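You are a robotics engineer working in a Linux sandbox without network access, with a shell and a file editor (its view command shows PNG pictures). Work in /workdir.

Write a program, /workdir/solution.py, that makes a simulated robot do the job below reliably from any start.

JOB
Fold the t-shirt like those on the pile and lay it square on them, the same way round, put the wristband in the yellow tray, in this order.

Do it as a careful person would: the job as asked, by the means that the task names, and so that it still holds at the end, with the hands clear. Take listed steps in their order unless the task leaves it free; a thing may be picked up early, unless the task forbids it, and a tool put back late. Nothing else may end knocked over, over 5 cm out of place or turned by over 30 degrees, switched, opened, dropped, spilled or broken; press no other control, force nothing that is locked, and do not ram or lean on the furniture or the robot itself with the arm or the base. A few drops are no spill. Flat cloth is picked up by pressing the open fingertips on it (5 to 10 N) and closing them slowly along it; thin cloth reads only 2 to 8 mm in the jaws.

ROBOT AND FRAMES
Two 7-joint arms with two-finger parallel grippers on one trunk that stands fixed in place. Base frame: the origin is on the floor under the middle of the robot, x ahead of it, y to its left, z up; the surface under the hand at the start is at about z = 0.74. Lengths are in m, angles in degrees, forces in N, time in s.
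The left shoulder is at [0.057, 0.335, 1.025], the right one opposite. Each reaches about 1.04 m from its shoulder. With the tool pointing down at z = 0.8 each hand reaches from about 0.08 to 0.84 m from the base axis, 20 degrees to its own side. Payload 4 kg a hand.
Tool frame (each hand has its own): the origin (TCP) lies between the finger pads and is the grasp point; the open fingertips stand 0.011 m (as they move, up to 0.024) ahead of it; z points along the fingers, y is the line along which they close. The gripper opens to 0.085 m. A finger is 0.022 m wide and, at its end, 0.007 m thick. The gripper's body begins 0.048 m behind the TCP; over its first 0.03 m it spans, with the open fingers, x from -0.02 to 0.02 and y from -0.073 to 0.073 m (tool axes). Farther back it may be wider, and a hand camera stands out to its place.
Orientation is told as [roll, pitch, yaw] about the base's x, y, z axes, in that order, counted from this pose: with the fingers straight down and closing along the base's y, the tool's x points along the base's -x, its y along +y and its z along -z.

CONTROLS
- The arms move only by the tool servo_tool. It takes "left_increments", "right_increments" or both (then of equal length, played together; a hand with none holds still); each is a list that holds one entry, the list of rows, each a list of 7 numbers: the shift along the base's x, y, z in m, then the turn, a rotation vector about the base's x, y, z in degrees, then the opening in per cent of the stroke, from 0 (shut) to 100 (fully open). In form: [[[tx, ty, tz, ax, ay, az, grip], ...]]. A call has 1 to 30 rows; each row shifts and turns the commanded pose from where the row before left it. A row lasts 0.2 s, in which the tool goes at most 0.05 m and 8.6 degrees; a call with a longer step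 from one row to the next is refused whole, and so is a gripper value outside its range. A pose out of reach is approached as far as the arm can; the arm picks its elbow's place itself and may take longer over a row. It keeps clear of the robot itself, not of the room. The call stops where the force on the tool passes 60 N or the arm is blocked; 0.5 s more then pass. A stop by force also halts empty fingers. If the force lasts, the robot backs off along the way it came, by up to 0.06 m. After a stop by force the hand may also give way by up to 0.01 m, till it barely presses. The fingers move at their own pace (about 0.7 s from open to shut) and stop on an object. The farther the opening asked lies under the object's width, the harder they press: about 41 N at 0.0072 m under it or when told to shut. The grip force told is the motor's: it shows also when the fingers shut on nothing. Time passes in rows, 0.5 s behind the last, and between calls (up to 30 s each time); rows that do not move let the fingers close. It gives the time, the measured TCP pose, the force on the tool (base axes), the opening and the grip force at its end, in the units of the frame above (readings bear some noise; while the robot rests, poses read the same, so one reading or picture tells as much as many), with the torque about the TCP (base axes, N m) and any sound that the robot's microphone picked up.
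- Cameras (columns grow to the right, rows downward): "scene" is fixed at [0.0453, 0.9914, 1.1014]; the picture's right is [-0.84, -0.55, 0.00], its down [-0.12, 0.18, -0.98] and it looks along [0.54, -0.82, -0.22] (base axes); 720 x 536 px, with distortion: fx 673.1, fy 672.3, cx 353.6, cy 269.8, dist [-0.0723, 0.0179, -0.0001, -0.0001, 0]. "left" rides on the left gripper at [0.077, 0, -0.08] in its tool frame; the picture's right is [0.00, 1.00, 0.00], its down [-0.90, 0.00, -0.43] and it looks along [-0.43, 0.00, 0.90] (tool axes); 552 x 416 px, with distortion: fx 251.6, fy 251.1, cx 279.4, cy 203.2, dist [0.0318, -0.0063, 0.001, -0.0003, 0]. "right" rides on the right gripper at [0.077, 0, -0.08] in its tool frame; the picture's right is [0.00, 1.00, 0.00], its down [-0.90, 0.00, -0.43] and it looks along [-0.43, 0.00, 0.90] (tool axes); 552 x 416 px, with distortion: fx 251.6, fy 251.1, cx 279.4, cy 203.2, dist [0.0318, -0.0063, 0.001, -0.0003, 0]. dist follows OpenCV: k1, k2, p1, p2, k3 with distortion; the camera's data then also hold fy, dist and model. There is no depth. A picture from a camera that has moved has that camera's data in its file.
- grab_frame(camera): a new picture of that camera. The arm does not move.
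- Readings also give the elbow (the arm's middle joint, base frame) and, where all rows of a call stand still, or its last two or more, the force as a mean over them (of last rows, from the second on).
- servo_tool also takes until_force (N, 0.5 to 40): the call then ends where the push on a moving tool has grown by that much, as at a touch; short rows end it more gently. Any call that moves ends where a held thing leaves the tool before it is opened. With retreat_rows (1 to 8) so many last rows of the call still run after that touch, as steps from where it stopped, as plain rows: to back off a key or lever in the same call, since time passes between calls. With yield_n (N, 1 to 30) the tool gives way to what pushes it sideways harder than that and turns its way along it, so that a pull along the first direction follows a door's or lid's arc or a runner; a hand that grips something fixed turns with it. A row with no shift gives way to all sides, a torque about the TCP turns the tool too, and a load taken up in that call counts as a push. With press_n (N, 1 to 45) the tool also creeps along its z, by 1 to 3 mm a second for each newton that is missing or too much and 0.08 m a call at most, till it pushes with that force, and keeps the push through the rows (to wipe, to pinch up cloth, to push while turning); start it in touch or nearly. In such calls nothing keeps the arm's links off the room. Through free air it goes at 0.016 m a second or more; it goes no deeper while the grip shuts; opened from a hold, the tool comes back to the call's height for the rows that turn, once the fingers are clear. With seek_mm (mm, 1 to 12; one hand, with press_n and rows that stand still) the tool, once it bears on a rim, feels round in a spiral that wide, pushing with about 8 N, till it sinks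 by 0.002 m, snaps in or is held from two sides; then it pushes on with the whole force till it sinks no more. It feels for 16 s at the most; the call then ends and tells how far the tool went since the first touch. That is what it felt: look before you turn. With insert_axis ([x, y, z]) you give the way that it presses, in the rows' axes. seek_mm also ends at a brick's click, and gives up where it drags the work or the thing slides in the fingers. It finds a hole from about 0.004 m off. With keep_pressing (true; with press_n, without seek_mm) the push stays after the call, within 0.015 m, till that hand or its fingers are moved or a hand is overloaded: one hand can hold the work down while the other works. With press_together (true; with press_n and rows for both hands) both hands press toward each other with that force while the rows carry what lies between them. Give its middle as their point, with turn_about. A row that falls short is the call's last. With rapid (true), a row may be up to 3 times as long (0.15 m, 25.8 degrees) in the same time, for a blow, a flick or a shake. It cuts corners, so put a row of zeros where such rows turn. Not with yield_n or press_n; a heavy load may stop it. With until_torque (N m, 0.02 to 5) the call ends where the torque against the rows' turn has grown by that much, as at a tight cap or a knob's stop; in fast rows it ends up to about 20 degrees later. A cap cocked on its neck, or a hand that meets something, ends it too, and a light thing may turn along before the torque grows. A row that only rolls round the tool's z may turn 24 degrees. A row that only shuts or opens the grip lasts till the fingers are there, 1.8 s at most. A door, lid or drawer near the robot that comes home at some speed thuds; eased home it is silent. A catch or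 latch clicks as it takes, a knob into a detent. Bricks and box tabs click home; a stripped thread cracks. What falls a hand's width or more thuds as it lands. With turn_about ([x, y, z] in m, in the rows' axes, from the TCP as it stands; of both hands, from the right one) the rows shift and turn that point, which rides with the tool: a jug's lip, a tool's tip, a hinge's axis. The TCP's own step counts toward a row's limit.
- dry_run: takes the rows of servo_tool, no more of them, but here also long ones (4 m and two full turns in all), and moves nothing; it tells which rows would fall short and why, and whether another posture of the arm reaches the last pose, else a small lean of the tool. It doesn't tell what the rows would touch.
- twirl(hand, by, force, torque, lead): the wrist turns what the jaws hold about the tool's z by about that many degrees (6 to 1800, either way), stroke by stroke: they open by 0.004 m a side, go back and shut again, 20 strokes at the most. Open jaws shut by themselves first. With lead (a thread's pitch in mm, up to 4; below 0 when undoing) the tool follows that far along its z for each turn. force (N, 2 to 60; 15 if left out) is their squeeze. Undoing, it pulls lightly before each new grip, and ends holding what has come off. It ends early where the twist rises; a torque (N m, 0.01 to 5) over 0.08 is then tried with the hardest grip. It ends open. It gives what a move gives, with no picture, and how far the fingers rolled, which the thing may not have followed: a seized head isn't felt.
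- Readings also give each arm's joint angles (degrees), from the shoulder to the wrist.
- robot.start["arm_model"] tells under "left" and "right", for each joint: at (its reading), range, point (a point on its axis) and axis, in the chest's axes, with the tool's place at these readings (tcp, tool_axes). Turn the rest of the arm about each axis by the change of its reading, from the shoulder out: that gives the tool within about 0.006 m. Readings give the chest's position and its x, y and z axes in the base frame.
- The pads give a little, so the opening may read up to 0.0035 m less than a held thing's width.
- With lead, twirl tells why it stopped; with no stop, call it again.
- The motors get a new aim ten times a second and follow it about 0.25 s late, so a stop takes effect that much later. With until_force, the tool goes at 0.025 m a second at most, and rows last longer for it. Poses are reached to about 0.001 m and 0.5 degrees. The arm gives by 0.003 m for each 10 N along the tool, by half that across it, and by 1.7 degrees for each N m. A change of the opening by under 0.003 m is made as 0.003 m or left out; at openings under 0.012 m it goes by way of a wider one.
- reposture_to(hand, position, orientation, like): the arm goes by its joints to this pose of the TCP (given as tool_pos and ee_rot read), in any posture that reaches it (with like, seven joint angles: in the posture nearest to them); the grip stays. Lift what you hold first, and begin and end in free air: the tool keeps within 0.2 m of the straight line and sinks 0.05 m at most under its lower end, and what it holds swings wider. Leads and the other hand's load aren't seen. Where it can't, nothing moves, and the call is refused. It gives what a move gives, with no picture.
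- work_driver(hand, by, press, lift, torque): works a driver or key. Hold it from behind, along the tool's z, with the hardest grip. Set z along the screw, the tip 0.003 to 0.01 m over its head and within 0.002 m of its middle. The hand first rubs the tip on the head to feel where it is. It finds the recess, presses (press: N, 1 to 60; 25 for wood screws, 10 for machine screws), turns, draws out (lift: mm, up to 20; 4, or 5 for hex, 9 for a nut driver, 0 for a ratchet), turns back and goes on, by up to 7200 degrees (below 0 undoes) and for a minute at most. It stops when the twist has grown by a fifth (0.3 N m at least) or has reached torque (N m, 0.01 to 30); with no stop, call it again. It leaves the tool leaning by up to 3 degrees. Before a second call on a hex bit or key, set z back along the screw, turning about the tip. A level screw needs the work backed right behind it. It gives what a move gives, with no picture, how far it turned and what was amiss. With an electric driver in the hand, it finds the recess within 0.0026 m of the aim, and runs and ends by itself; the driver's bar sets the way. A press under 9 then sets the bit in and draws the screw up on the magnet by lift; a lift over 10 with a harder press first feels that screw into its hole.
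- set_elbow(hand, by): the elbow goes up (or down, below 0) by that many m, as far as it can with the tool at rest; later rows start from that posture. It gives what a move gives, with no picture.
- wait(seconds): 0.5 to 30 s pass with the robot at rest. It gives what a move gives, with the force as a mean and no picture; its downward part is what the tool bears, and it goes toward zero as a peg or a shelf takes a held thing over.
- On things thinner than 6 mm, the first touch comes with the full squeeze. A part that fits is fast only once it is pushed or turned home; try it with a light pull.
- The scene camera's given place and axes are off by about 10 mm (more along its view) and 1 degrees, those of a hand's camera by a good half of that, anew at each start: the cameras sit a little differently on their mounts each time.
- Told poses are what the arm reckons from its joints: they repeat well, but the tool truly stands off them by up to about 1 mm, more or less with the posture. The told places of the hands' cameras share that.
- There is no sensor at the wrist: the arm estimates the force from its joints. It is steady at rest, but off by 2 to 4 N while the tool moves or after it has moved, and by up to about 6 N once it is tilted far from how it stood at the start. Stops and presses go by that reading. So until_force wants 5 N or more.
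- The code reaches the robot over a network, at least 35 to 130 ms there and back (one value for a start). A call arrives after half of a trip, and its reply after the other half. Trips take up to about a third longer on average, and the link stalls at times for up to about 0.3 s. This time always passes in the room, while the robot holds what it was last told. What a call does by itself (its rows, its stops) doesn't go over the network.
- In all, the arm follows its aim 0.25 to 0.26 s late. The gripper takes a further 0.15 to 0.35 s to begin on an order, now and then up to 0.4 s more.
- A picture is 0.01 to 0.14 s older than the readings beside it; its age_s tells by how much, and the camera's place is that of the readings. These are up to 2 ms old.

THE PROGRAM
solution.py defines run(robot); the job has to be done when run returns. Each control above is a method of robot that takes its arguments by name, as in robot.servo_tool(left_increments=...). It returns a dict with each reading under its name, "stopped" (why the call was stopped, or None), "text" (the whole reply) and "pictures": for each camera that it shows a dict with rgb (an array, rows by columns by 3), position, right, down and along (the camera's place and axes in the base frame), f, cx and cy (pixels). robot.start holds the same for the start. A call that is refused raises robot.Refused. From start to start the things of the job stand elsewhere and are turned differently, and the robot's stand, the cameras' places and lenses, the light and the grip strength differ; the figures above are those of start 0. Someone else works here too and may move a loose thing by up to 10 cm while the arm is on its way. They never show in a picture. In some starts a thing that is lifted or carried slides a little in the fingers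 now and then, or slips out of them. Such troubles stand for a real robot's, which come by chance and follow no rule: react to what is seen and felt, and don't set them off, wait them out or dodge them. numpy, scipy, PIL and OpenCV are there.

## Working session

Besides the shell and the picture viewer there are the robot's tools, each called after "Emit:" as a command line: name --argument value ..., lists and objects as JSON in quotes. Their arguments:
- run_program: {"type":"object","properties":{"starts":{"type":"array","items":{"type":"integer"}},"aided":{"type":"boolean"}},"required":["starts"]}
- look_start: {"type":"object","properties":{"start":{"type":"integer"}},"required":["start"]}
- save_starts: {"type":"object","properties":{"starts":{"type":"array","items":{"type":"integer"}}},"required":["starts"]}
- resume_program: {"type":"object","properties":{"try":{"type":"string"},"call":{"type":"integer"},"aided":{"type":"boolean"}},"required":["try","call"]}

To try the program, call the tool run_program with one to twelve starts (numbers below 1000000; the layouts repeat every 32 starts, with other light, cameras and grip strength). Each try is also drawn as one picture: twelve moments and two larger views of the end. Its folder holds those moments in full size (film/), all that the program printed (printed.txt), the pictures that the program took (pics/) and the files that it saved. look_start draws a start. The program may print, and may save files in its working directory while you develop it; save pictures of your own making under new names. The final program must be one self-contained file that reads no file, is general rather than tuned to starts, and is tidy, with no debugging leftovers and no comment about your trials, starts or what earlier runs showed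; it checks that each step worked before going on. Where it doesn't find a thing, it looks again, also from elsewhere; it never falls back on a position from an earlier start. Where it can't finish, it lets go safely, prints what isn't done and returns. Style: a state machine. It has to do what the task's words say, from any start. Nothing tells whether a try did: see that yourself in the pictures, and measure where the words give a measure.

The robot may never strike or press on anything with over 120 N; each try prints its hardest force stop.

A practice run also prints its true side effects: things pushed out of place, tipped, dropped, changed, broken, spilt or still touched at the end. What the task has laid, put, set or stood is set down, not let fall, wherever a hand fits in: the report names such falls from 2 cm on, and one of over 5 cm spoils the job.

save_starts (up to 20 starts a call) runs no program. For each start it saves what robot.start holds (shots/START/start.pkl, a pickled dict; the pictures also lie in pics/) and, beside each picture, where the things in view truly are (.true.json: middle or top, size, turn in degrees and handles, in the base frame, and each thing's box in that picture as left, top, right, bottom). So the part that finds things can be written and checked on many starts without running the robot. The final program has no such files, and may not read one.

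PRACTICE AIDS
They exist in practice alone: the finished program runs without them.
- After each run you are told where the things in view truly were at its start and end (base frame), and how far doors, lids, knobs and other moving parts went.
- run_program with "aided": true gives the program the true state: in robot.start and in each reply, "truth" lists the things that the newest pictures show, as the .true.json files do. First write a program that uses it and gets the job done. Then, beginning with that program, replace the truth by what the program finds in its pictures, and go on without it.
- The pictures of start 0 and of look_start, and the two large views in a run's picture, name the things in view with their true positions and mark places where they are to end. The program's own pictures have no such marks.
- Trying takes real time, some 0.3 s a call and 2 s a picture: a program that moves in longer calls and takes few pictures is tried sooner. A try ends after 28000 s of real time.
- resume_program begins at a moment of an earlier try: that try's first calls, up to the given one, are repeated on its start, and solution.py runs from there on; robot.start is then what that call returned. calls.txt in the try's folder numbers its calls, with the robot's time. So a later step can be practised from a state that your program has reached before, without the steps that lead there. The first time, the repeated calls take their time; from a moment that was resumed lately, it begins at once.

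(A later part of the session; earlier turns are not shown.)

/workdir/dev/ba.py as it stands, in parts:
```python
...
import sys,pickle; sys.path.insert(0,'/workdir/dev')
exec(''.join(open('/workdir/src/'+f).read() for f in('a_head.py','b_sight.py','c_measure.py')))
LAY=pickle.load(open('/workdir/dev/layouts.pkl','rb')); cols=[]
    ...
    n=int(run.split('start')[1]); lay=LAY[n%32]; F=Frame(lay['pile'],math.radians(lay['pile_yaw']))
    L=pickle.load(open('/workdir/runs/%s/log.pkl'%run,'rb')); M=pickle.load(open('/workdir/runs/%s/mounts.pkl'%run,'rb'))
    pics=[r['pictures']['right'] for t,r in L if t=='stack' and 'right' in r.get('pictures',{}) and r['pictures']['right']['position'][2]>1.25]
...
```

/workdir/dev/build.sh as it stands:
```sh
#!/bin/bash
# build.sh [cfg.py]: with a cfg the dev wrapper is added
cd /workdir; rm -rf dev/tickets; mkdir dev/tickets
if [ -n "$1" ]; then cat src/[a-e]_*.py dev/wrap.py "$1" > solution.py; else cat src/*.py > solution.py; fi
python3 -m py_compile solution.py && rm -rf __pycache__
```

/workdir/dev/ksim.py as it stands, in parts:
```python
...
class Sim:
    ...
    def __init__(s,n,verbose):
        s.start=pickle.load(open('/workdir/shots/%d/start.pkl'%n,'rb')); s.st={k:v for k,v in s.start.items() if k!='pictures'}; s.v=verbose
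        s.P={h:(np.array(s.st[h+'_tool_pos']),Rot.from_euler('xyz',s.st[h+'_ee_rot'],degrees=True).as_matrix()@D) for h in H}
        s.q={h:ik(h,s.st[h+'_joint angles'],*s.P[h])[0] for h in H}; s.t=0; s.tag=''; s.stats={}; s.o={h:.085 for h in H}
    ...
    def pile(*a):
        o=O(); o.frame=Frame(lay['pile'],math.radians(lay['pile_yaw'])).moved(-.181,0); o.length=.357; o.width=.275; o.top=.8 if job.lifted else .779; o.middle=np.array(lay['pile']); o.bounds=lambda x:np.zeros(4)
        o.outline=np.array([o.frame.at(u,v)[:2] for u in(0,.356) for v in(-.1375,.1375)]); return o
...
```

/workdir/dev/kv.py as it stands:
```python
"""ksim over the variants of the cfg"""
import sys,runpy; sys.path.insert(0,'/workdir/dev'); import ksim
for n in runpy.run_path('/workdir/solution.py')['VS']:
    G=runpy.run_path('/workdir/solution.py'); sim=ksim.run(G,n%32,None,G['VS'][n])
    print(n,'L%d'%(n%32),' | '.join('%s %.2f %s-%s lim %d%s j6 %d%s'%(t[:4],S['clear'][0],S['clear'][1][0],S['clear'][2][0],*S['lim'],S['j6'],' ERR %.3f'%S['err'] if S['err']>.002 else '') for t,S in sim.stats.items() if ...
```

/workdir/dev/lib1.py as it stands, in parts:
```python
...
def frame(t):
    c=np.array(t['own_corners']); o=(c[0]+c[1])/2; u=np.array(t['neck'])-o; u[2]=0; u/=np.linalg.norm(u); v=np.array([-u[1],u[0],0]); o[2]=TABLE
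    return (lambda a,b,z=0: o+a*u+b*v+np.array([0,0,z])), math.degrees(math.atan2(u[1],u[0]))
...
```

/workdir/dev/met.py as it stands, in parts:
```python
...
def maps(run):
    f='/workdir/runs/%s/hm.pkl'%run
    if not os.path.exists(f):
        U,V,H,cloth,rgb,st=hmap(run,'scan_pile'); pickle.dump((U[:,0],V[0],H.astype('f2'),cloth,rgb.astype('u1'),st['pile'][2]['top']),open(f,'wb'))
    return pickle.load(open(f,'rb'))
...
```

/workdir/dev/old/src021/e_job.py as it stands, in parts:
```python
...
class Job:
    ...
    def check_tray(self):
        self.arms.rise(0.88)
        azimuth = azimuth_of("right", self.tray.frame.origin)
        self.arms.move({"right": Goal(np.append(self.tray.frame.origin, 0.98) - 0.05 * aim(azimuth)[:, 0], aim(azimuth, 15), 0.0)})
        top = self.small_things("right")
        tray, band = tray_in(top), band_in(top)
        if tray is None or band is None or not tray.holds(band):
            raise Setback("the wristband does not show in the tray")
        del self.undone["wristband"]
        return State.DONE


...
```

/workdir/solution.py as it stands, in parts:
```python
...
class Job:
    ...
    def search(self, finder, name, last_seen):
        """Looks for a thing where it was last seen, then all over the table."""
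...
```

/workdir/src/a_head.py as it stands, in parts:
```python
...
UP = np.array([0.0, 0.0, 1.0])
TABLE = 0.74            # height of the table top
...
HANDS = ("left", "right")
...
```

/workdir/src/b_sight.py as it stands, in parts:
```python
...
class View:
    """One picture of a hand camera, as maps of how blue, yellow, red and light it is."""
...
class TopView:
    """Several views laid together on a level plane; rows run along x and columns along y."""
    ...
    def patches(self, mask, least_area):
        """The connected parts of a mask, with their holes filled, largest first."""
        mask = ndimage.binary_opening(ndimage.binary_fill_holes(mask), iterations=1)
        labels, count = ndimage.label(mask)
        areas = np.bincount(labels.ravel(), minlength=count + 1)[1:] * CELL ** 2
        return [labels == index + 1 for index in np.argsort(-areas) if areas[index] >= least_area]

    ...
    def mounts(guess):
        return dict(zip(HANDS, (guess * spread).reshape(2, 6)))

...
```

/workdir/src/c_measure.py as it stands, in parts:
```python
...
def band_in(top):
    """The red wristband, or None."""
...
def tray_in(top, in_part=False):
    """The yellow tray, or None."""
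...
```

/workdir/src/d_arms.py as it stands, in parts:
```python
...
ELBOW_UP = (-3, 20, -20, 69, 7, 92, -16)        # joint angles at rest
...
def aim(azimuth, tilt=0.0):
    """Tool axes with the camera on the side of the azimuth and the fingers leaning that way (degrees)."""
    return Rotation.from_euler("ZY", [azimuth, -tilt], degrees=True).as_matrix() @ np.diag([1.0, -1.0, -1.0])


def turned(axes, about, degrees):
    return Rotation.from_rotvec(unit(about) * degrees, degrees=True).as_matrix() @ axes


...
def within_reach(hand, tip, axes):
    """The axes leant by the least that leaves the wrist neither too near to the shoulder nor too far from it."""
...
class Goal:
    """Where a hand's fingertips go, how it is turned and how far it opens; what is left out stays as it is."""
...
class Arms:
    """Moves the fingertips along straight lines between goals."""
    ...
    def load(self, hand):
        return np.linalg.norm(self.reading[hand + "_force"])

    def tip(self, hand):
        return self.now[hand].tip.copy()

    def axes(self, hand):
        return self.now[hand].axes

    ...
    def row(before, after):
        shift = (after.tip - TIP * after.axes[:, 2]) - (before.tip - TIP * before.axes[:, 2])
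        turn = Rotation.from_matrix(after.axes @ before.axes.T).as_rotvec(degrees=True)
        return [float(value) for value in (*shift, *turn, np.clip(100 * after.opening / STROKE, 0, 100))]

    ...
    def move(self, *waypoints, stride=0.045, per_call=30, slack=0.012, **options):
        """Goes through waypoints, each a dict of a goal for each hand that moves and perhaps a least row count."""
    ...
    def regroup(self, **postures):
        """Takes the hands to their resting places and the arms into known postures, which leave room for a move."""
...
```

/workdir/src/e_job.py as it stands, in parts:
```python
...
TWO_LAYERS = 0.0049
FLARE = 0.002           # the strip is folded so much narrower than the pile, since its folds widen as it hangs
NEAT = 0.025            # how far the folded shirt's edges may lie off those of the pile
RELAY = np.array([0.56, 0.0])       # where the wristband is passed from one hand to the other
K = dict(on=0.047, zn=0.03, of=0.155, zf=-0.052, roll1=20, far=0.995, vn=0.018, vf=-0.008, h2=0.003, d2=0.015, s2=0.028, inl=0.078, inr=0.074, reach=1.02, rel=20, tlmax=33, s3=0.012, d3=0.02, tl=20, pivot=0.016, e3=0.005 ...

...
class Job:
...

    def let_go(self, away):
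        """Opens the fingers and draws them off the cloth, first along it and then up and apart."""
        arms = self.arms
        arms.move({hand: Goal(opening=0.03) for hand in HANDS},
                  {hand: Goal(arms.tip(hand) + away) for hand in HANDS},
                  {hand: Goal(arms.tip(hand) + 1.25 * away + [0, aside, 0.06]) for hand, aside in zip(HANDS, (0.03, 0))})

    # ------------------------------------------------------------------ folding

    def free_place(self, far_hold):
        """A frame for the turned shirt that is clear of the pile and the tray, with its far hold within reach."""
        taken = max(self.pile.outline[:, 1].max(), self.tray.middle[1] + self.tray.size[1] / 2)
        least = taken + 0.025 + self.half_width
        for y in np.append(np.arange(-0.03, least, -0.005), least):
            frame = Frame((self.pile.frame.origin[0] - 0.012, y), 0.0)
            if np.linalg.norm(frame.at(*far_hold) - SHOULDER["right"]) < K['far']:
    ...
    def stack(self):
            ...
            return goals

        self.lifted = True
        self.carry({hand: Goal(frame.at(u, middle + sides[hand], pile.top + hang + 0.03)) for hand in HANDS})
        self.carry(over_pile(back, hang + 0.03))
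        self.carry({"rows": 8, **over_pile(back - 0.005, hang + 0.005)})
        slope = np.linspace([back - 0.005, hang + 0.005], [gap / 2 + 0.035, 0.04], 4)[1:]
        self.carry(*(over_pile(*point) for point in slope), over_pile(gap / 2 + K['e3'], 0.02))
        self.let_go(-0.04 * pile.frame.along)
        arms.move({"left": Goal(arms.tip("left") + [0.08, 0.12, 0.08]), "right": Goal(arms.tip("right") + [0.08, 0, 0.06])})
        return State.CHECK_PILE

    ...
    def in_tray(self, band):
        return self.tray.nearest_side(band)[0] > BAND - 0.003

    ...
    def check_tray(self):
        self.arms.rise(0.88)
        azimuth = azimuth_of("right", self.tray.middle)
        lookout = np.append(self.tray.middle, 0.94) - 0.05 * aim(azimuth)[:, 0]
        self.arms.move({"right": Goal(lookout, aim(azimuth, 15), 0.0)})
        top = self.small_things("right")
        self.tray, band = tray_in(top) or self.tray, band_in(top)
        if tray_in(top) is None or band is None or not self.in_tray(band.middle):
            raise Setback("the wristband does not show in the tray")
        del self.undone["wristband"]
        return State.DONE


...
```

View /workdir/view/met.png

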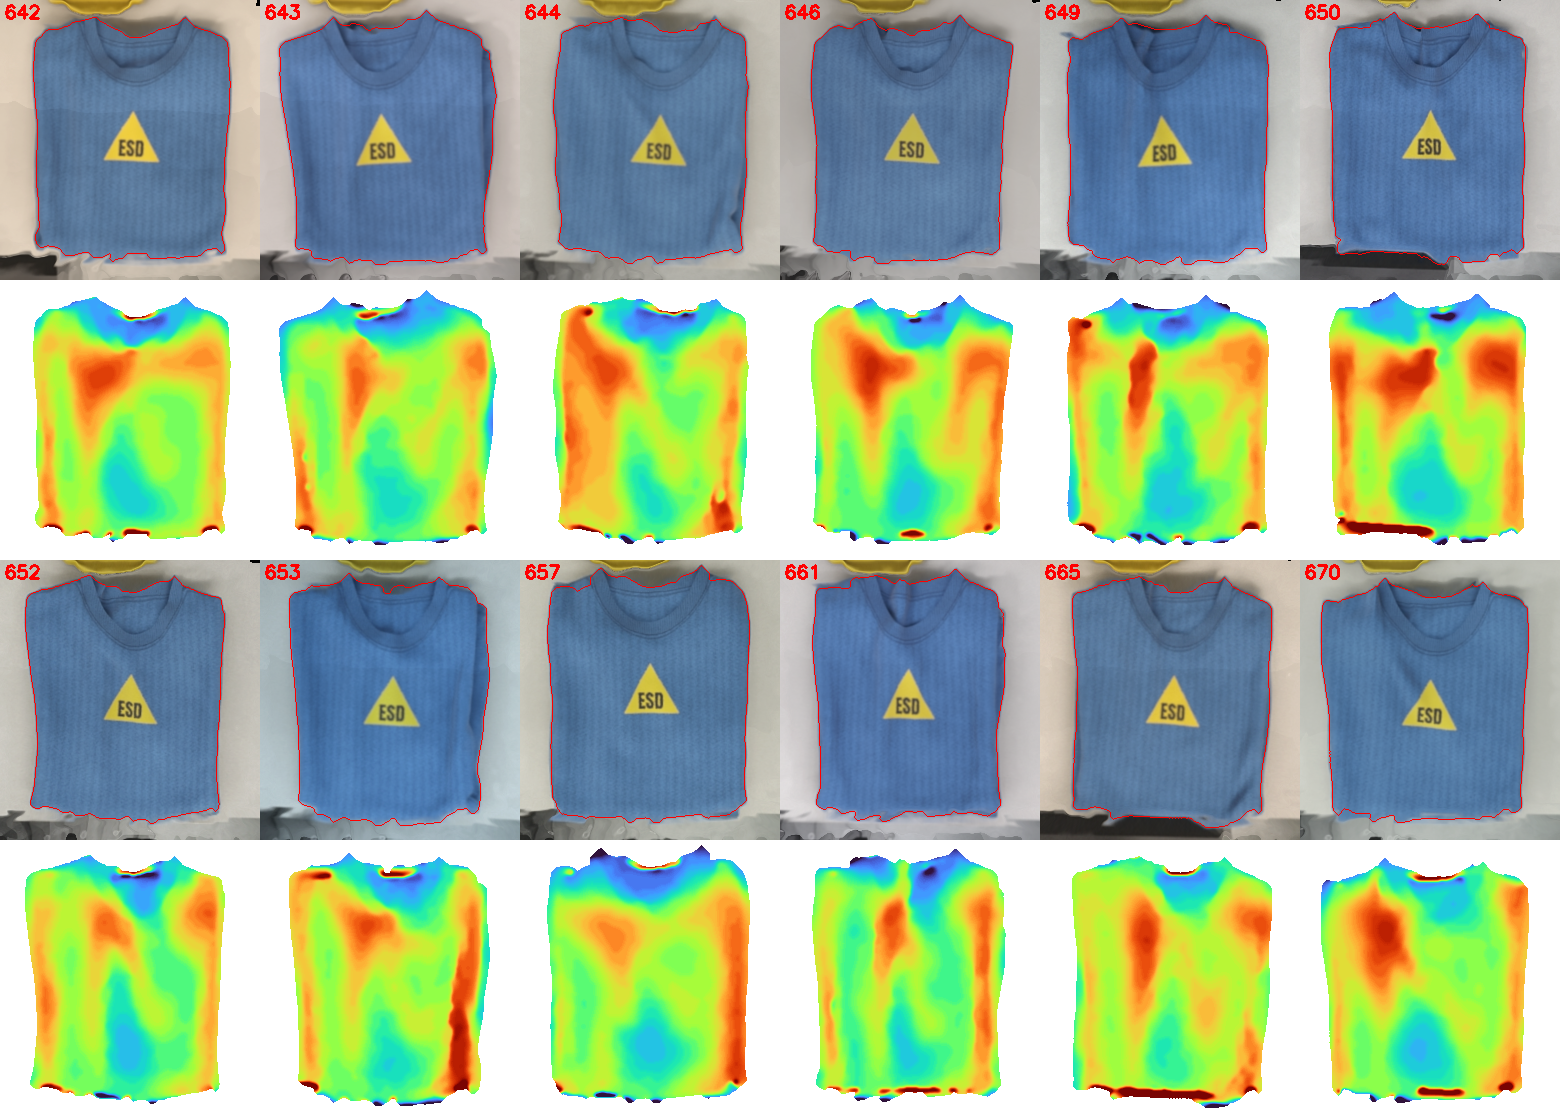

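```bash
cd /workdir
cp solution.py dev/old/sol028.py; cat src/a_head.py src/b_sight.py src/c_measure.py src/d_arms.py > solution.py; cat >> solution.py <<'E'
import re
def run(robot):
    a=Arms(robot); a.regroup(left=ELBOW_UP,right=ELBOW_UP)
    a.move({'left':Goal((.5,0.05,1.1),aim(-90,20),0.03),'right':Goal((.5,-.3,1.1),aim(-90),0.03)})
    a.move({'left':Goal((.5,-.3,1.1)),'right':Goal((.45,-.66,1.1))})
    a.move({'left':Goal((.32,-.34,.86),aim(-90,20)),'right':Goal((.32,-.66,.86))})
    def probe(hand,y,z,lean,pitch):
        ax=turned(aim(-90,lean),[0,1,0],pitch); P=[a.now[hand]]+[Goal((x,y,z),within_reach(hand,np.array((x,y,z)),ax),.03) for x in np.arange(.26,.115,-.005)]
        P=P[:30]; rows=[a.row(p,q) for p,q in zip(P,P[1:])]
        t=robot.dry_run(**{hand+'_increments':[rows]})['text']; m=re.search(r'row (\d+): ([^;)]*)',t)
        if probe.n<2: print(t[:700])
        probe.n+=1
        return '%.3f%s'%(P[int(m.group(1))].tip[0],m.group(2)[-4:]) if m else ' none '
    probe.n=0
    for lean,pitch in((20,0),(33,0),(20,15),(20,25)):
        for z in(.80,.86): print('L',lean,pitch,z,[probe('left',y,z,lean,pitch) for y in(-.26,-.30,-.34,-.38,-.42,-.46,-.50)])
    a.move({'left':Goal((.4,-.1,1.0))}); a.move({'right':Goal((.32,-.48,.86))})
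    for pitch in(0,15):
        for z in(.80,.86): print('R',pitch,z,[probe('right',y,z,0,pitch) for y in(-.38,-.42,-.46,-.50,-.56,-.64)])
E
```

```text
(no output)
```

Emit:
run_program --starts '[10]' --aided true

```text
start 10: the program ran to its end; ended at 35 s after 88 calls; force stops 0; side effects: none; picture: runs/029_start10/film.png
truly, at the start (base frame, m): blue antistatic t-shirt middle [0.578, 0.15, 0.742], its own corners (two of the hem, then the upper outer ends) [[0.213, -0.101, 0.742], [0.209, 0.396, 0.742], [0.758, 0.513, 0.741], [0.763, -0.21, 0.741]], the middle of its top edge [0.886, 0.152, 0.742], 100% lying open; wristband middle [0.593, 0.582, 0.75], turned 6.0 degrees; yellow tray top [0.645, -0.36, 0.744], turned -90.0 degrees
truly, at the end (base frame, m): blue antistatic t-shirt middle [0.578, 0.15, 0.742], its own corners (two of the hem, then the upper outer ends) [[0.213, -0.101, 0.742], [0.209, 0.396, 0.742], [0.758, 0.513, 0.741], [0.763, -0.21, 0.741]], the middle of its top edge [0.886, 0.152, 0.742], 100% lying open; wristband middle [0.593, 0.582, 0.75], turned 6.0 degrees; yellow tray top [0.645, -0.36, 0.744], turned -90.0 degrees; folded blue t-shirt middle [0.371, -0.42, 0.769], turned -88.0 degrees; folded blue t-shirt middle [0.389, -0.426, 0.749], turned -91.0 degrees; yellow tray middle [0.645, -0.36, 0.752], turned -90.0 degrees
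left hand would fall short: row 29 (row 29: the arm would meet the other arm; short by 0.004 m and 0.0 degrees; no clear posture reaches the last pose from here; it does with the tool turned by [-15.0, 0.0, 0.0] degrees about the base axes)
left hand would fall short: row 22, 23, 24, 25, 26, 27, 28, 29 (row 22: the arm would meet the other arm; short by 0.004 m and 0.0 degrees; no clear posture reaches the last pose from here)
L 20 0 0.8 ['0.120 arm', '0.155 arm', '0.175body', '0.180body', '0.160body', '0.150 arm', '0.170 arm']
L 20 0 0.86 ['0.125 arm', '0.160 arm', '0.175 arm', '0.175 arm', '0.150 arm', '0.190 arm', '0.200 arm']
L 33 0 0.8 [' none ', '0.130body', '0.165body', '0.180body', '0.170body', '0.155 arm', '0.160 arm']
L 33 0 0.86 [' none ', '0.130 arm', '0.165 arm', '0.175 arm', '0.165 arm', '0.150 arm', '0.135 arm']
L 20 15 0.8 [' none ', '0.130body', '0.150body', '0.155body', '0.135body', ' none ', ' none ']
L 20 15 0.86 [' none ', '0.125body', '0.150 arm', '0.150 arm', '0.120 arm', ' none ', ' none ']
L 20 25 0.8 [' none ', '0.120body', '0.135body', '0.135body', ' none ', ' none ', ' none ']
L 20 25 0.86 [' none ', '0.125body', '0.135body', '0.135 arm', ' none ', ' none ', ' none ']
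R 0 0.8 [' none ', ' none ', ' none ', ' none ', ' none ', ' none ']
R 0 0.86 [' none ', ' none ', ' none ', ' none ', ' none ', ' none ']
R 15 0.8 [' none ', ' none ', ' none ', ' none ', ' none ', ' none ']
R 15 0.86 [' none ', ' none ', ' none ', ' none ', ' none ', ' none ']
```

```bash
cd /workdir; python3 dev/ba.py view/ba.png $(ls runs | grep ^028) | cut -c1-150; grep -n "check_tray\|CHECK_TRAY\|find_band" runs/028_start661/trace.txt | cut -c1-150; grep -n -A1 "take_band" runs/028_start646/trace.txt | sed -n 1,40p | cut -c1-170
```

```text
642 far max/med 176 163 near max/med -179 -178  L 145 R -139 | 642 far max/med 187 167 near max/med -181 -179  L 153 R -150 | 
643 far max/med 176 163 near max/med -179 -178  L 138 R -145 | 643 far max/med 190 168 near max/med -181 -180  L 162 R -159 | 
644 far max/med 176 164 near max/med -179 -177  L 138 R -145 | 644 far max/med 191 176 near max/med -180 -178  L 145 R -151 | 
646 far max/med 176 163 near max/med -180 -179  L 140 R -144 | 646 far max/med 183 167 near max/med -182 -178  L 149 R -156 | 
649 far max/med 175 163 near max/med -179 -178  L 142 R -142 | 649 far max/med 180 162 near max/med -184 -181  L 160 R -149 | 
650 far max/med 171 158 near max/med -188 -186  L 141 R -142 | 650 far max/med 174 157 near max/med -193 -191  L 157 R -145 | 
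652 far max/med 173 161 near max/med -182 -181  L 142 R -143 | 652 far max/med 187 169 near max/med -184 -180  L 161 R -142 | 
653 far max/med 173 161 near max/med -181 -180  L 138 R -146 | 653 far max/med 183 167 near max/med -184 -182  L 151 R -149 | 
657 far max/med 176 163 near max/med -182 -181  L 140 R -146 | 657 far max/med 195 180 near max/med -180 -179  L 153 R -157 | 
661 far max/med 181 168 near max/med -177 -175  L 145 R -141 | 661 far max/med 197 182 near max/med -171 -170  L 151 R -142 | 
665 far max/med 175 163 near max/med -182 -181  L 138 R -147 | 665 far max/med 189 170 near max/med -194 -191  L 146 R -162 | 
670 far max/med 177 165 near max/med -180 -178  L 142 R -142 | 670 far max/med 180 164 near max/med -179 -177  L 166 R -152 | 
195:#104/104 find_band n=10 t=177.5 wall=1158  
198:#105/105 find_band n=1 t=179.1 wall=1161  
201:#106/106 find_band n=6 t=181.6 wall=1165  
203:#108/108 find_band n=6 t=184.3 wall=1171  
206:#109/109 find_band n=1 t=185.9 wall=1173  
209:#110/110 find_band n=4 t=187.3 wall=1175  
265:== PUT_BAND -> CHECK_TRAY call 141 stray 0.0000 top 0.7791 0.8093
266:#142/142 check_tray n=3 t=238.5 wall=1251  
268:== CHECK_TRAY -> FIND_BAND call 144 stray 0.0000 top 0.7791 0.8093
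269:#145/145 find_band n=8 t=242.0 wall=1256  
272:#146/146 find_band n=1 t=242.8 wall=1257  
275:#147/147 find_band n=6 t=245.3 wall=1259  
277:#149/149 find_band n=6 t=247.3 wall=1263  
280:#150/150 find_band n=1 t=248.8 wall=1264  
283:#151/151 find_band n=6 t=250.7 wall=1266  
285:== FIND_BAND -> CHECK_TRAY call 152 stray 0.0000 top 0.7791 0.8093
286:#153/153 check_tray n=3 t=252.2 wall=1269  
288:== CHECK_TRAY -> DONE call 154 stray 0.0000 top 0.7791 0.8093
289:#156/156 check_tray n=8 t=256.5 wall=1274  
292:#157/157 check_tray n=1 t=258.1 wall=1276  
209:#111/111 take_band n=1 t=186.1 wall=1324  
210-     r [0.5008, -0.2524, 1.1254] F [0.1, 0.9, -1.6] o 0.0 24.9 [ -8  21 -28  69  10  92 -18]
211:#112/112 take_band n=1 t=186.8 wall=1326  
212-     r [0.5008, -0.2524, 1.1254] F [0.1, 0.9, -1.7] o 0.0 24.9 [ -8  21 -28  69  10  92 -18]
213:#113/113 take_band n=5 t=189.2 wall=1329  
214-     l [0.6662, 0.4407, 0.9145] F [-1.2, -0.5, 0.1] o 0.0852 0.2 [-12  44  -4  65   3  65  -1]
215:#115/115 take_band n=2 t=190.5 wall=1331  
216-     l [0.6701, 0.4411, 0.8437] F [-1.4, 0.2, -0.5] o 0.0852 0.1 [-13  49  -5  69   4  57  -2]
217:#117/117 take_band n=3 t=192.3 wall=1334  
218-     l [0.6808, 0.4166, 0.7951] F [-1.0, -0.4, 0.8] o 0.038 0.0 [-10  53  -4  70   4  51  -4]
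219:#118/118 take_band n=5 t=193.9 wall=1337 stopped in row 5 (left hand): the force on the tool changed by as much as was asked; the commanded pose now lies on the row's
220-     l [0.6807, 0.4171, 0.7818] F [-1.7, -0.5, 0.6] o 0.038 0.1 [-10  54  -4  71   4  50  -4]
221:#120/120 take_band n=4 t=197.1 wall=1342  
222-     l [0.6807, 0.417, 0.923] F [0.0, 0.1, 1.1] o 0.038 0.1 [-10  45  -4  62   3  68  -4]
--
241:#129/129 take_band n=1 t=209.5 wall=1364  
242-     r [0.4999, -0.2499, 1.1248] F [-1.1, 0.3, -2.3] o 0.0 24.7 [ -7  20 -26  69   9  92 -18]
243:#130/130 take_band n=1 t=210.3 wall=1365  
244-     r [0.4999, -0.2499, 1.1248] F [-1.1, 0.3, -2.3] o 0.0 25.5 [ -7  20 -26  69   9  92 -18]
245:#131/131 take_band n=4 t=212.4 wall=1367  
246-     l [0.6387, 0.3884, 0.9134] F [-1.5, -0.7, -0.2] o 0.0852 0.0 [-8 40 -3 74  2 61  0]
247:#133/133 take_band n=2 t=214.3 wall=1370  
248-     l [0.6434, 0.3891, 0.843] F [-0.6, -0.6, 0.0] o 0.0852 0.0 [-7 45 -2 78  2 52 -1]
249:#135/135 take_band n=3 t=216.2 wall=1373  
250-     l [0.645, 0.4155, 0.7932] F [0.6, 0.3, -0.6] o 0.038 0.0 [-10  50  -2  79   2  46   2]
251:#136/136 take_band n=5 t=217.7 wall=1375  
252-     l [0.6455, 0.4156, 0.7682] F [-0.1, -0.5, 0.3] o 0.0376 0.1 [-10  52  -2  80   2  44   2]
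253:#137/137 take_band n=7 t=220.3 wall=1378  
254-     l [0.6456, 0.4155, 0.7681] F [-0.1, -0.6, 0.3] o 0.0032 26.1 [-10  52  -2  80   2  44   2]
255:#138/138 take_band n=1 t=221.1 wall=1380  
256-     l [0.6447, 0.4154, 0.7833] F [-0.9, -0.6, -0.4] o 0.0032 25.8 [-10  50  -2  80   2  45   2]
--
265:#142/142 take_band n=8 t=233.1 wall=1396  
266-     l [0.4997, 0.2495, 1.125] F [-0.8, -0.7, 0.0] o 0.0 25.1 [  8  18  -3  70   1  92 -11]
267:#143/143 take_band n=-1 t=235.4 wall=1400  
268-     l [0.4998, 0.2494, 1.1242] F [-1.1, -0.6, -0.1] o 0.0 25.0 [ -2  20 -20  69   6  92 -16]
269:#144/144 take_band n=1 t=236.1 wall=1400  
270-     l [0.5001, 0.2508, 1.1253] F [-1.3, -1.0, -0.4] o 0.0 25.0 [ -3  20 -20  69   6  92 -16]
271:#145/145 take_band n=8 t=238.5 wall=1403  
272-     r [0.5416, -0.0113, 0.9131] F [0.1, 1.5, -0.9] o 0.0848 0.2 [ 17  42 -30  78  23  60 -16]
```

```bash
cd /workdir; cat > /tmp/t.py <<'E'
import sys,pickle
exec(''.join(open('/workdir/src/'+f).read() for f in('a_head.py','b_sight.py','c_measure.py')))
run='028_start661'; L=pickle.load(open('/workdir/runs/%s/log.pkl'%run,'rb')); M=pickle.load(open('/workdir/runs/%s/mounts.pkl'%run,'rb'))
ims=[]
for i,(t,r) in enumerate(L):
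    if t=='check_tray' and r.get('pictures'):
        p=r['pictures']['right']; top=TopView([View('right',p)],M,TABLE+.012); b=band_in(top); tr=tray_in(top,True); print(i,p.get('age_s'),b and (b.middle,b.size),tr and (tr.middle,tr.size),tray_in(top))
        pa=top.patches(top.maps['yellow']>.15,.004)[0]; rim=ndimage.binary_dilation(pa,iterations=3)&~pa; print(top.seen[rim].mean())
        ims.append(p['rgb'][...,::-1])
cv2.imwrite('/workdir/view/t.png',np.hstack(ims))
E
python3 /tmp/t.py
```

```text
143 0.043 (array([ 0.69800001, -0.50699997]), array([0.05399999, 0.05599999])) (array([ 0.69599998, -0.50800002]), array([0.116     , 0.15600002])) None
0.9700374531835206
154 0.044 (array([ 0.69900006, -0.50599998]), array([0.05515435, 0.05515435])) (array([ 0.69600004, -0.50799996]), array([0.11599998, 0.15599999])) <__main__.Footprint object at 0x7f797bf85b50>
1.0
```

View /workdir/view/t.png

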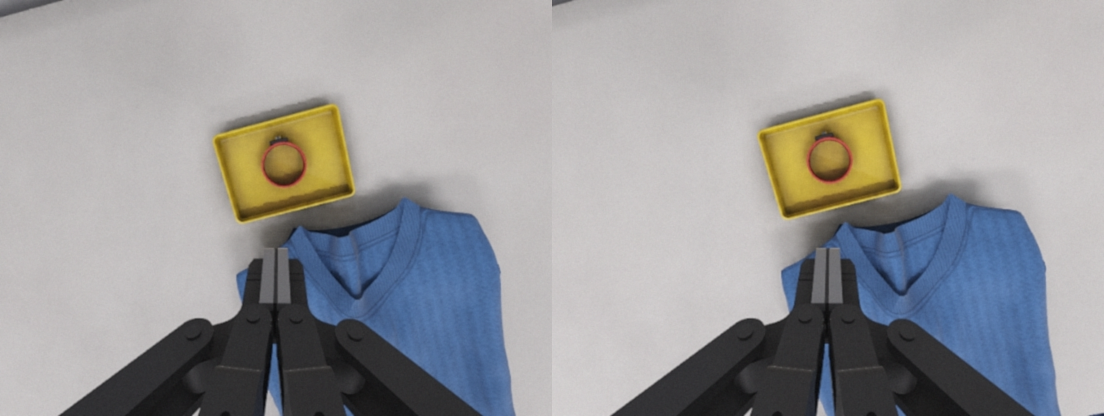

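```bash
cd /workdir; python3 dev/reg.py; python3 - <<'E'
p='src/e_job.py'; s=open(p).read()
old=s[s.index("    def let_go(self, away):"):s.index("    # ------------------------------------------------------------------ folding")]
new='''    def let_go(self, away, tilt=0.0):
        """Opens the fingers and draws them off the cloth: along it, tilting them that way, and then up and apart."""
        arms = self.arms
        arms.move({hand: Goal(opening=0.03) for hand in HANDS},
                  {hand: Goal(arms.tip(hand) + away, turned(arms.axes(hand), np.cross(away, UP), tilt)) for hand in HANDS},
                  {hand: Goal(arms.tip(hand) + 1.25 * away + [0, aside, 0.06]) for hand, aside in zip(HANDS, (0.03, 0))})

'''
s=s.replace(old,new).replace("self.let_go(-0.04 * pile.frame.along)","self.let_go(0.004 * UP - 0.04 * pile.frame.along, 16)")
s=s.replace("np.append(self.tray.middle, 0.94) - 0.05 * aim","np.append(self.tray.middle, 0.95) - 0.08 * aim")
s=s.replace('''        self.tray, band = tray_in(top) or self.tray, band_in(top)
        if tray_in(top) is None or band is None or not self.in_tray(band.middle):''','''        tray, band = tray_in(top), band_in(top)
        self.tray = tray or self.tray
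        if tray is None or band is None or not self.in_tray(band.middle):''')
s=s.replace("FLARE = 0.002 ","FLARE = -0.007 ").replace("inl=0.078, inr=0.074","inl=0.075, inr=0.073")
open(p,'w').write(s)
E
cat > dev/cfg.py <<'E'
SCANS=('scan_pile',)
A={}; B=dict(s3=.022)
VS={673:A,677:B,680:A,682:B,683:A,688:B,690:A,692:B,694:A,696:B,700:A,703:B}
def VARIANT(n): return VS[n]
E
dev/build.sh dev/cfg.py;  timeout 500 python3 dev/kv.py 2>&1 | cut -c1-150
```

```text
57 runs; const inl inr tl rel tr w
flareL   12.78(1.50)  -0.61(0.16)   0.10(0.19)   0.22(0.14)  -0.04(0.09)  -0.10(0.16)   0.03(0.11) sd 8.1
flareR    9.70(0.96)  -0.22(0.10)  -0.35(0.12)   0.08(0.09)  -0.01(0.06)   0.25(0.10)   0.12(0.07) sd 5.2
outL     10.82(0.89)  -0.39(0.09)   0.07(0.12)   0.13(0.08)  -0.04(0.06)  -0.12(0.10)  -0.05(0.07) sd 4.8
outR      8.35(0.57)  -0.04(0.06)  -0.08(0.07)   0.05(0.05)   0.05(0.04)   0.16(0.06)  -0.06(0.04) sd 3.1
hump     13.59(0.73)   0.10(0.08)   0.07(0.09)   0.10(0.07)   0.14(0.05)  -0.18(0.08)   0.05(0.05) sd 4.0
humpL    10.82(0.85)   0.19(0.09)   0.13(0.11)   0.14(0.08)   0.24(0.05)  -0.25(0.09)   0.10(0.06) sd 4.6
humpR     7.24(0.67)  -0.05(0.07)   0.17(0.09)   0.02(0.06)   0.04(0.04)  -0.34(0.07)   0.00(0.05) sd 3.6
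W       287.47(1.48)  -0.51(0.15)  -0.40(0.19)   0.24(0.14)  -0.12(0.09)   0.34(0.16)   0.71(0.11) sd 8.1
ev       -4.40(1.11)   0.15(0.12)  -0.00(0.14)   0.05(0.10)   0.04(0.07)   0.07(0.12)   0.15(0.08) sd 6.0
673 L1 turn 0.06 w-u lim 7l4 j6 25 | tuck 0.14 w-u lim 8l4 j6 0 | stac 0.03 c-w lim 3r6 j6 21
677 L5 turn 0.08 w-u lim 7l4 j6 25 | tuck 0.14 w-u lim 8l4 j6 0 | stac 0.03 c-w lim 3r6 j6 21
680 L8 turn 0.06 w-u lim 7l4 j6 25 | tuck 0.14 w-u lim 8l4 j6 0 | stac 0.02 c-w lim 4r6 j6 23
682 L10 turn 0.08 f-u lim 7l4 j6 25 | tuck 0.14 w-u lim 8l4 j6 0 | stac 0.01 c-w lim 6r6 j6 28
683 L11 turn 0.07 f-u lim 10l4 j6 23 | tuck 0.13 w-u lim 7l4 j6 -3 | stac 0.01 c-w lim 4r6 j6 24
688 L16 turn 0.06 w-u lim 7l4 j6 25 | tuck 0.14 w-u lim 8l4 j6 0 | stac 0.03 c-w lim 2r6 j6 22
690 L18 turn 0.08 f-u lim 7l4 j6 25 | tuck 0.14 w-u lim 8l4 j6 0 | stac 0.02 c-w lim 3r6 j6 24
692 L20 turn 0.08 f-u lim 7l4 j6 26 | tuck 0.14 w-u lim 8l4 j6 0 | stac 0.01 c-w lim 5r6 j6 25
694 L22 turn 0.07 f-u lim 11l4 j6 24 | tuck 0.13 w-u lim 7l4 j6 -3 | stac 0.03 c-w lim 6r6 j6 26
696 L24 turn 0.07 f-u lim 10l4 j6 24 | tuck 0.13 w-u lim 7l4 j6 -3 | stac 0.03 c-w lim 7r6 j6 28
700 L28 turn 0.08 f-u lim 7l4 j6 25 | tuck 0.14 w-u lim 8l4 j6 0 | stac 0.03 c-w lim 3r6 j6 21
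703 L31 turn 0.04 f-u lim 15r6 j6 33 | tuck 0.09 w-u lim 8l4 j6 -11 | stac 0.03 c-w lim 2r6 j6 30
```

```bash
cd /workdir; sed -i 's/inl=0.075, inr=0.073/inl=0.078, inr=0.074/' src/e_job.py; dev/build.sh dev/cfg.py; grep -c "" solution.py
```

```text
1124
```

Emit:
run_program --starts '[673,677,680,682,683,688,690,692,694,696,700,703]'

```text
start 673: the program ran to its end; ended at 284 s after 167 calls; force stops 0; side effects: none; picture: runs/030_start673/film.png
truly, at the start (base frame, m): blue antistatic t-shirt middle [0.55, 0.02, 0.742], its own corners (two of the hem, then the upper outer ends) [[0.183, -0.229, 0.742], [0.183, 0.269, 0.741], [0.733, 0.382, 0.742], [0.732, -0.342, 0.741]], the middle of its top edge [0.863, 0.02, 0.742], 100% lying open; wristband middle [0.692, 0.493, 0.75], turned -129.0 degrees; yellow tray top [0.645, -0.46, 0.744], turned -90.0 degrees; yellow tray middle [0.645, -0.46, 0.752], turned -90.0 degrees; folded blue t-shirt middle [0.377, -0.516, 0.769], turned -89.0 degrees; folded blue t-shirt middle [0.395, -0.523, 0.749], turned -91.0 degrees
truly, at the end (base frame, m): blue antistatic t-shirt middle [0.375, -0.516, 0.792], its own corners (two of the hem, then the upper outer ends) [[0.511, -0.433, 0.784], [0.537, -0.602, 0.783], [0.451, -0.521, 0.784], [0.487, -0.523, 0.792]], the middle of its top edge [0.552, -0.53, 0.781], 28% lying open; wristband middle [0.648, -0.46, 0.754], turned 144.0 degrees; yellow tray top [0.645, -0.46, 0.744], turned -90.0 degrees
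Setback in RELAY_BAND: a move was stopped: stopped in row 6 (left hand): the held thing left the tool; the commanded pose is now the measured one
The job is done.

start 677: the program ran to its end; ended at 299 s after 185 calls; force stops 0; side effects: none; picture: runs/030_start677/film.png
truly, at the start (base frame, m): blue antistatic t-shirt middle [0.571, 0.05, 0.742], its own corners (two of the hem, then the upper outer ends) [[0.201, -0.194, 0.742], [0.207, 0.303, 0.742], [0.758, 0.41, 0.742], [0.749, -0.314, 0.741]], the middle of its top edge [0.882, 0.046, 0.742], 100% lying open; wristband middle [0.722, 0.492, 0.75], turned -14.0 degrees; yellow tray top [0.645, -0.46, 0.744], turned -90.0 degrees
truly, at the end (base frame, m): blue antistatic t-shirt middle [0.372, -0.512, 0.793], its own corners (two of the hem, then the upper outer ends) [[0.512, -0.432, 0.791], [0.517, -0.622, 0.784], [0.45, -0.546, 0.792], [0.476, -0.494, 0.806]], the middle of its top edge [0.545, -0.507, 0.781], 29% lying open; wristband middle [0.645, -0.461, 0.754], turned 110.0 degrees; yellow tray top [0.645, -0.46, 0.744], turned -90.0 degrees
Setback in PUT_BAND: a move was stopped: stopped in row 8 (right hand): the held thing left the tool; the commanded pose is now the measured one
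The job is done.

start 680: the program ran to its end; ended at 279 s after 168 calls; force stops 0; side effects: none; picture: runs/030_start680/film.png
truly, at the start (base frame, m): blue antistatic t-shirt middle [0.55, 0.02, 0.742], its own corners (two of the hem, then the upper outer ends) [[0.183, -0.229, 0.742], [0.183, 0.269, 0.741], [0.733, 0.382, 0.742], [0.732, -0.342, 0.741]], the middle of its top edge [0.863, 0.02, 0.742], 100% lying open; wristband middle [0.589, 0.403, 0.75], turned 77.0 degrees; yellow tray top [0.645, -0.46, 0.744], turned -90.0 degrees; folded blue t-shirt middle [0.373, -0.467, 0.769], turned -89.0 degrees; folded blue t-shirt middle [0.391, -0.474, 0.749], turned -92.0 degrees
truly, at the end (base frame, m): blue antistatic t-shirt middle [0.369, -0.462, 0.792], its own corners (two of the hem, then the upper outer ends) [[0.52, -0.379, 0.784], [0.521, -0.563, 0.788], [0.453, -0.49, 0.793], [0.476, -0.453, 0.793]], the middle of its top edge [0.544, -0.461, 0.781], 29% lying open; wristband middle [0.65, -0.46, 0.754], turned 1.0 degrees; yellow tray top [0.645, -0.46, 0.744], turned -90.0 degrees; folded blue t-shirt middle [0.373, -0.467, 0.769], turned -89.0 degrees
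Setback in PUT_BAND: a move was stopped: stopped in row 7 (right hand): the held thing left the tool; the commanded pose is now the measured one
The job is done.

start 682: the program ran to its end; ended at 239 s after 146 calls; force stops 0; side effects: none; picture: runs/030_start682/film.png
truly, at the start (base frame, m): blue antistatic t-shirt middle [0.578, 0.15, 0.742], its own corners (two of the hem, then the upper outer ends) [[0.213, -0.101, 0.742], [0.209, 0.396, 0.742], [0.758, 0.513, 0.741], [0.763, -0.21, 0.741]], the middle of its top edge [0.886, 0.152, 0.742], 100% lying open; wristband middle [0.593, 0.582, 0.75], turned 6.0 degrees; yellow tray top [0.645, -0.36, 0.744], turned -90.0 degrees; folded blue t-shirt middle [0.371, -0.42, 0.769], turned -88.0 degrees; folded blue t-shirt middle [0.389, -0.426, 0.749], turned -91.0 degrees; yellow tray middle [0.645, -0.36, 0.752], turned -90.0 degrees
truly, at the end (base frame, m): blue antistatic t-shirt middle [0.364, -0.419, 0.791], its own corners (two of the hem, then the upper outer ends) [[0.499, -0.333, 0.785], [0.503, -0.491, 0.781], [0.455, -0.458, 0.785], [0.464, -0.414, 0.791]], the middle of its top edge [0.549, -0.439, 0.781], 30% lying open; wristband middle [0.646, -0.358, 0.754], turned -87.0 degrees; yellow tray top [0.645, -0.36, 0.744], turned -90.0 degrees; folded blue t-shirt middle [0.371, -0.42, 0.769], turned -88.0 degrees; yellow tray middle [0.645, -0.36, 0.752], turned -90.0 degrees; folded blue t-shirt middle [0.389, -0.426, 0.749], turned -91.0 degrees
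The job is done.

start 683: the program ran to its end; ended at 228 s after 144 calls; force stops 0; side effects: none; picture: runs/030_start683/film.png
truly, at the start (base frame, m): blue antistatic t-shirt middle [0.6, 0.155, 0.742], its own corners (two of the hem, then the upper outer ends) [[0.242, -0.107, 0.742], [0.224, 0.39, 0.74], [0.769, 0.523, 0.741], [0.795, -0.201, 0.741]], the middle of its top edge [0.913, 0.166, 0.742], 100% lying open; wristband middle [0.683, 0.649, 0.75], turned -65.0 degrees; yellow tray top [0.695, -0.36, 0.744], turned -90.0 degrees
truly, at the end (base frame, m): blue antistatic t-shirt middle [0.413, -0.415, 0.791], its own corners (two of the hem, then the upper outer ends) [[0.548, -0.36, 0.786], [0.569, -0.484, 0.782], [0.499, -0.461, 0.787], [0.504, -0.408, 0.793]], the middle of its top edge [0.583, -0.402, 0.781], 29% lying open; wristband middle [0.693, -0.358, 0.754], turned -151.0 degrees; yellow tray top [0.695, -0.36, 0.744], turned -90.0 degrees; folded blue t-shirt middle [0.427, -0.416, 0.769], turned -89.0 degrees; folded blue t-shirt middle [0.445, -0.423, 0.749], turned -91.0 degrees; yellow tray middle [0.695, -0.36, 0.752], turned -90.0 degrees
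The job is done.

start 688: the program ran to its end; ended at 287 s after 192 calls; force stops 0; side effects: none; picture: runs/030_start688/film.png
truly, at the start (base frame, m): blue antistatic t-shirt middle [0.55, 0.02, 0.742], its own corners (two of the hem, then the upper outer ends) [[0.183, -0.229, 0.742], [0.183, 0.269, 0.741], [0.733, 0.382, 0.742], [0.732, -0.342, 0.741]], the middle of its top edge [0.863, 0.02, 0.742], 100% lying open; wristband middle [0.423, 0.474, 0.75], turned 7.0 degrees; yellow tray top [0.645, -0.46, 0.744], turned -90.0 degrees; yellow tray middle [0.645, -0.46, 0.752], turned -90.0 degrees; folded blue t-shirt middle [0.375, -0.502, 0.769], turned -89.0 degrees
truly, at the end (base frame, m): blue antistatic t-shirt middle [0.372, -0.501, 0.792], its own corners (two of the hem, then the upper outer ends) [[0.506, -0.431, 0.785], [0.53, -0.563, 0.784], [0.452, -0.515, 0.784], [0.482, -0.487, 0.799]], the middle of its top edge [0.553, -0.513, 0.781], 29% lying open; wristband middle [0.644, -0.46, 0.754], turned -75.0 degrees; yellow tray top [0.645, -0.46, 0.744], turned -90.0 degrees
Setback in CHECK_PILE: a part of the pile is out of view
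Setback in CHECK_PILE: a part of the pile is out of view
The job is done.

start 690: the program ran to its end; ended at 236 s after 145 calls; force stops 0; side effects: none; picture: runs/030_start690/film.png
truly, at the start (base frame, m): blue antistatic t-shirt middle [0.55, 0.07, 0.742], its own corners (two of the hem, then the upper outer ends) [[0.183, -0.179, 0.742], [0.183, 0.319, 0.741], [0.733, 0.432, 0.742], [0.732, -0.292, 0.741]], the middle of its top edge [0.863, 0.07, 0.742], 100% lying open; wristband middle [0.525, 0.483, 0.75], turned -176.0 degrees; yellow tray top [0.645, -0.41, 0.744], turned -90.0 degrees; yellow tray middle [0.645, -0.41, 0.752], turned -90.0 degrees; folded blue t-shirt middle [0.377, -0.466, 0.769], turned -89.0 degrees; folded blue t-shirt middle [0.395, -0.473, 0.749], turned -91.0 degrees
truly, at the end (base frame, m): blue antistatic t-shirt middle [0.372, -0.464, 0.792], its own corners (two of the hem, then the upper outer ends) [[0.505, -0.397, 0.799], [0.54, -0.582, 0.794], [0.447, -0.486, 0.79], [0.467, -0.453, 0.802]], the middle of its top edge [0.537, -0.455, 0.781], 28% lying open; wristband middle [0.651, -0.409, 0.754], turned 110.0 degrees; yellow tray top [0.645, -0.41, 0.744], turned -90.0 degrees; folded blue t-shirt middle [0.377, -0.466, 0.769], turned -89.0 degrees; yellow tray middle [0.645, -0.41, 0.752], turned -90.0 degrees
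The job is done.

start 692: the program ran to its end; ended at 276 s after 158 calls; force stops 0; side effects: none; picture: runs/030_start692/film.png
truly, at the start (base frame, m): blue antistatic t-shirt middle [0.552, 0.102, 0.742], its own corners (two of the hem, then the upper outer ends) [[0.188, -0.152, 0.742], [0.181, 0.346, 0.741], [0.729, 0.467, 0.741], [0.739, -0.257, 0.741]], the middle of its top edge [0.865, 0.107, 0.742], 100% lying open; wristband middle [0.466, 0.486, 0.75], turned 19.0 degrees; yellow tray top [0.645, -0.41, 0.744], turned -90.0 degrees; folded blue t-shirt middle [0.37, -0.45, 0.769], turned -89.0 degrees
truly, at the end (base frame, m): blue antistatic t-shirt middle [0.362, -0.448, 0.792], its own corners (two of the hem, then the upper outer ends) [[0.477, -0.366, 0.786], [0.52, -0.549, 0.789], [0.454, -0.481, 0.785], [0.462, -0.449, 0.798]], the middle of its top edge [0.541, -0.439, 0.783], 30% lying open; wristband middle [0.647, -0.412, 0.754], turned -60.0 degrees; yellow tray top [0.645, -0.41, 0.744], turned -90.0 degrees; folded blue t-shirt middle [0.37, -0.45, 0.769], turned -89.0 degrees; yellow tray middle [0.645, -0.41, 0.752], turned -90.0 degrees; folded blue t-shirt middle [0.388, -0.458, 0.749], turned -92.0 degrees
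Setback in RELAY_BAND: a move was stopped: stopped in row 17 (left hand): the held thing left the tool; the commanded pose is now the measured one
The job is done.

start 694: the program ran to its end; ended at 263 s after 165 calls; force stops 0; side effects: none; picture: runs/030_start694/film.png
truly, at the start (base frame, m): blue antistatic t-shirt middle [0.6, 0.07, 0.742], its own corners (two of the hem, then the upper outer ends) [[0.233, -0.179, 0.742], [0.233, 0.319, 0.741], [0.783, 0.432, 0.742], [0.782, -0.292, 0.741]], the middle of its top edge [0.913, 0.07, 0.742], 100% lying open; wristband middle [0.585, 0.475, 0.75], turned -179.0 degrees; yellow tray top [0.695, -0.41, 0.744], turned -90.0 degrees; yellow tray middle [0.695, -0.41, 0.752], turned -90.0 degrees; folded blue t-shirt middle [0.427, -0.466, 0.769], turned -89.0 degrees; folded blue t-shirt middle [0.445, -0.473, 0.749], turned -91.0 degrees
truly, at the end (base frame, m): blue antistatic t-shirt middle [0.425, -0.464, 0.793], its own corners (two of the hem, then the upper outer ends) [[0.564, -0.389, 0.784], [0.59, -0.548, 0.786], [0.502, -0.487, 0.784], [0.504, -0.435, 0.791]], the middle of its top edge [0.598, -0.457, 0.788], 28% lying open; wristband middle [0.701, -0.409, 0.754], turned 102.0 degrees; folded blue t-shirt middle [0.427, -0.466, 0.769], turned -89.0 degrees; folded blue t-shirt middle [0.445, -0.473, 0.749], turned -91.0 degrees
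Setback in TAKE_BAND: the wristband is not in the fingers
The job is done.

start 696: the program ran to its end; ended at 264 s after 166 calls; force stops 0; side effects: none; picture: runs/030_start696/film.png
truly, at the start (base frame, m): blue antistatic t-shirt middle [0.6, 0.07, 0.742], its own corners (two of the hem, then the upper outer ends) [[0.233, -0.179, 0.742], [0.233, 0.319, 0.741], [0.783, 0.432, 0.742], [0.782, -0.292, 0.741]], the middle of its top edge [0.913, 0.07, 0.742], 100% lying open; wristband middle [0.561, 0.468, 0.75], turned -39.0 degrees; yellow tray top [0.695, -0.41, 0.744], turned -90.0 degrees
truly, at the end (base frame, m): blue antistatic t-shirt middle [0.415, -0.482, 0.792], its own corners (two of the hem, then the upper outer ends) [[0.559, -0.409, 0.789], [0.573, -0.566, 0.781], [0.491, -0.498, 0.792], [0.501, -0.468, 0.796]], the middle of its top edge [0.588, -0.488, 0.781], 30% lying open; wristband middle [0.697, -0.409, 0.754], turned -135.0 degrees; yellow tray top [0.695, -0.41, 0.744], turned -90.0 degrees; folded blue t-shirt middle [0.426, -0.479, 0.769], turned -87.0 degrees; folded blue t-shirt middle [0.442, -0.483, 0.749], turned -90.0 degrees
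Setback in RELAY_BAND: a move was stopped: stopped in row 5 (left hand): the held thing left the tool; the commanded pose is now the measured one
The job is done.

start 700: the program ran to its end; ended at 241 s after 145 calls; force stops 0; side effects: none; picture: runs/030_start700/film.png
truly, at the start (base frame, m): blue antistatic t-shirt middle [0.581, 0.066, 0.742], its own corners (two of the hem, then the upper outer ends) [[0.209, -0.175, 0.742], [0.22, 0.322, 0.742], [0.772, 0.423, 0.742], [0.756, -0.299, 0.741]], the middle of its top edge [0.887, 0.06, 0.742], 100% lying open; wristband middle [0.682, 0.465, 0.75], turned 105.0 degrees; yellow tray top [0.645, -0.46, 0.744], turned -90.0 degrees
truly, at the end (base frame, m): blue antistatic t-shirt middle [0.367, -0.513, 0.793], its own corners (two of the hem, then the upper outer ends) [[0.487, -0.48, 0.8], [0.521, -0.598, 0.792], [0.461, -0.545, 0.784], [0.442, -0.526, 0.795]], the middle of its top edge [0.533, -0.495, 0.781], 28% lying open; wristband middle [0.651, -0.46, 0.754], turned 34.0 degrees; yellow tray top [0.645, -0.46, 0.744], turned -90.0 degrees
The job is done.

start 703: the program ran to its end; ended at 272 s after 165 calls; force stops 0; side effects: none; picture: runs/030_start703/film.png
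truly, at the start (base frame, m): blue antistatic t-shirt middle [0.65, 0.07, 0.742], its own corners (two of the hem, then the upper outer ends) [[0.283, -0.179, 0.742], [0.283, 0.319, 0.741], [0.833, 0.432, 0.742], [0.832, -0.292, 0.741]], the middle of its top edge [0.963, 0.07, 0.742], 100% lying open; wristband middle [0.657, 0.443, 0.75], turned 71.0 degrees; yellow tray top [0.745, -0.41, 0.744], turned -90.0 degrees; folded blue t-shirt middle [0.475, -0.449, 0.769], turned -87.0 degrees; folded blue t-shirt middle [0.491, -0.453, 0.749], turned -90.0 degrees
truly, at the end (base frame, m): blue antistatic t-shirt middle [0.464, -0.446, 0.79], its own corners (two of the hem, then the upper outer ends) [[0.599, -0.349, 0.787], [0.632, -0.535, 0.781], [0.55, -0.481, 0.785], [0.558, -0.404, 0.787]], the middle of its top edge [0.64, -0.437, 0.783], 30% lying open; wristband middle [0.745, -0.412, 0.754], turned -5.0 degrees; yellow tray top [0.745, -0.41, 0.744], turned -90.0 degrees; folded blue t-shirt middle [0.474, -0.449, 0.769], turned -87.0 degrees; folded blue t-shirt middle [0.491, -0.453, 0.749], turned -90.0 degrees
Setback in TAKE_BAND: the wristband is not in the fingers
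The job is done.
```

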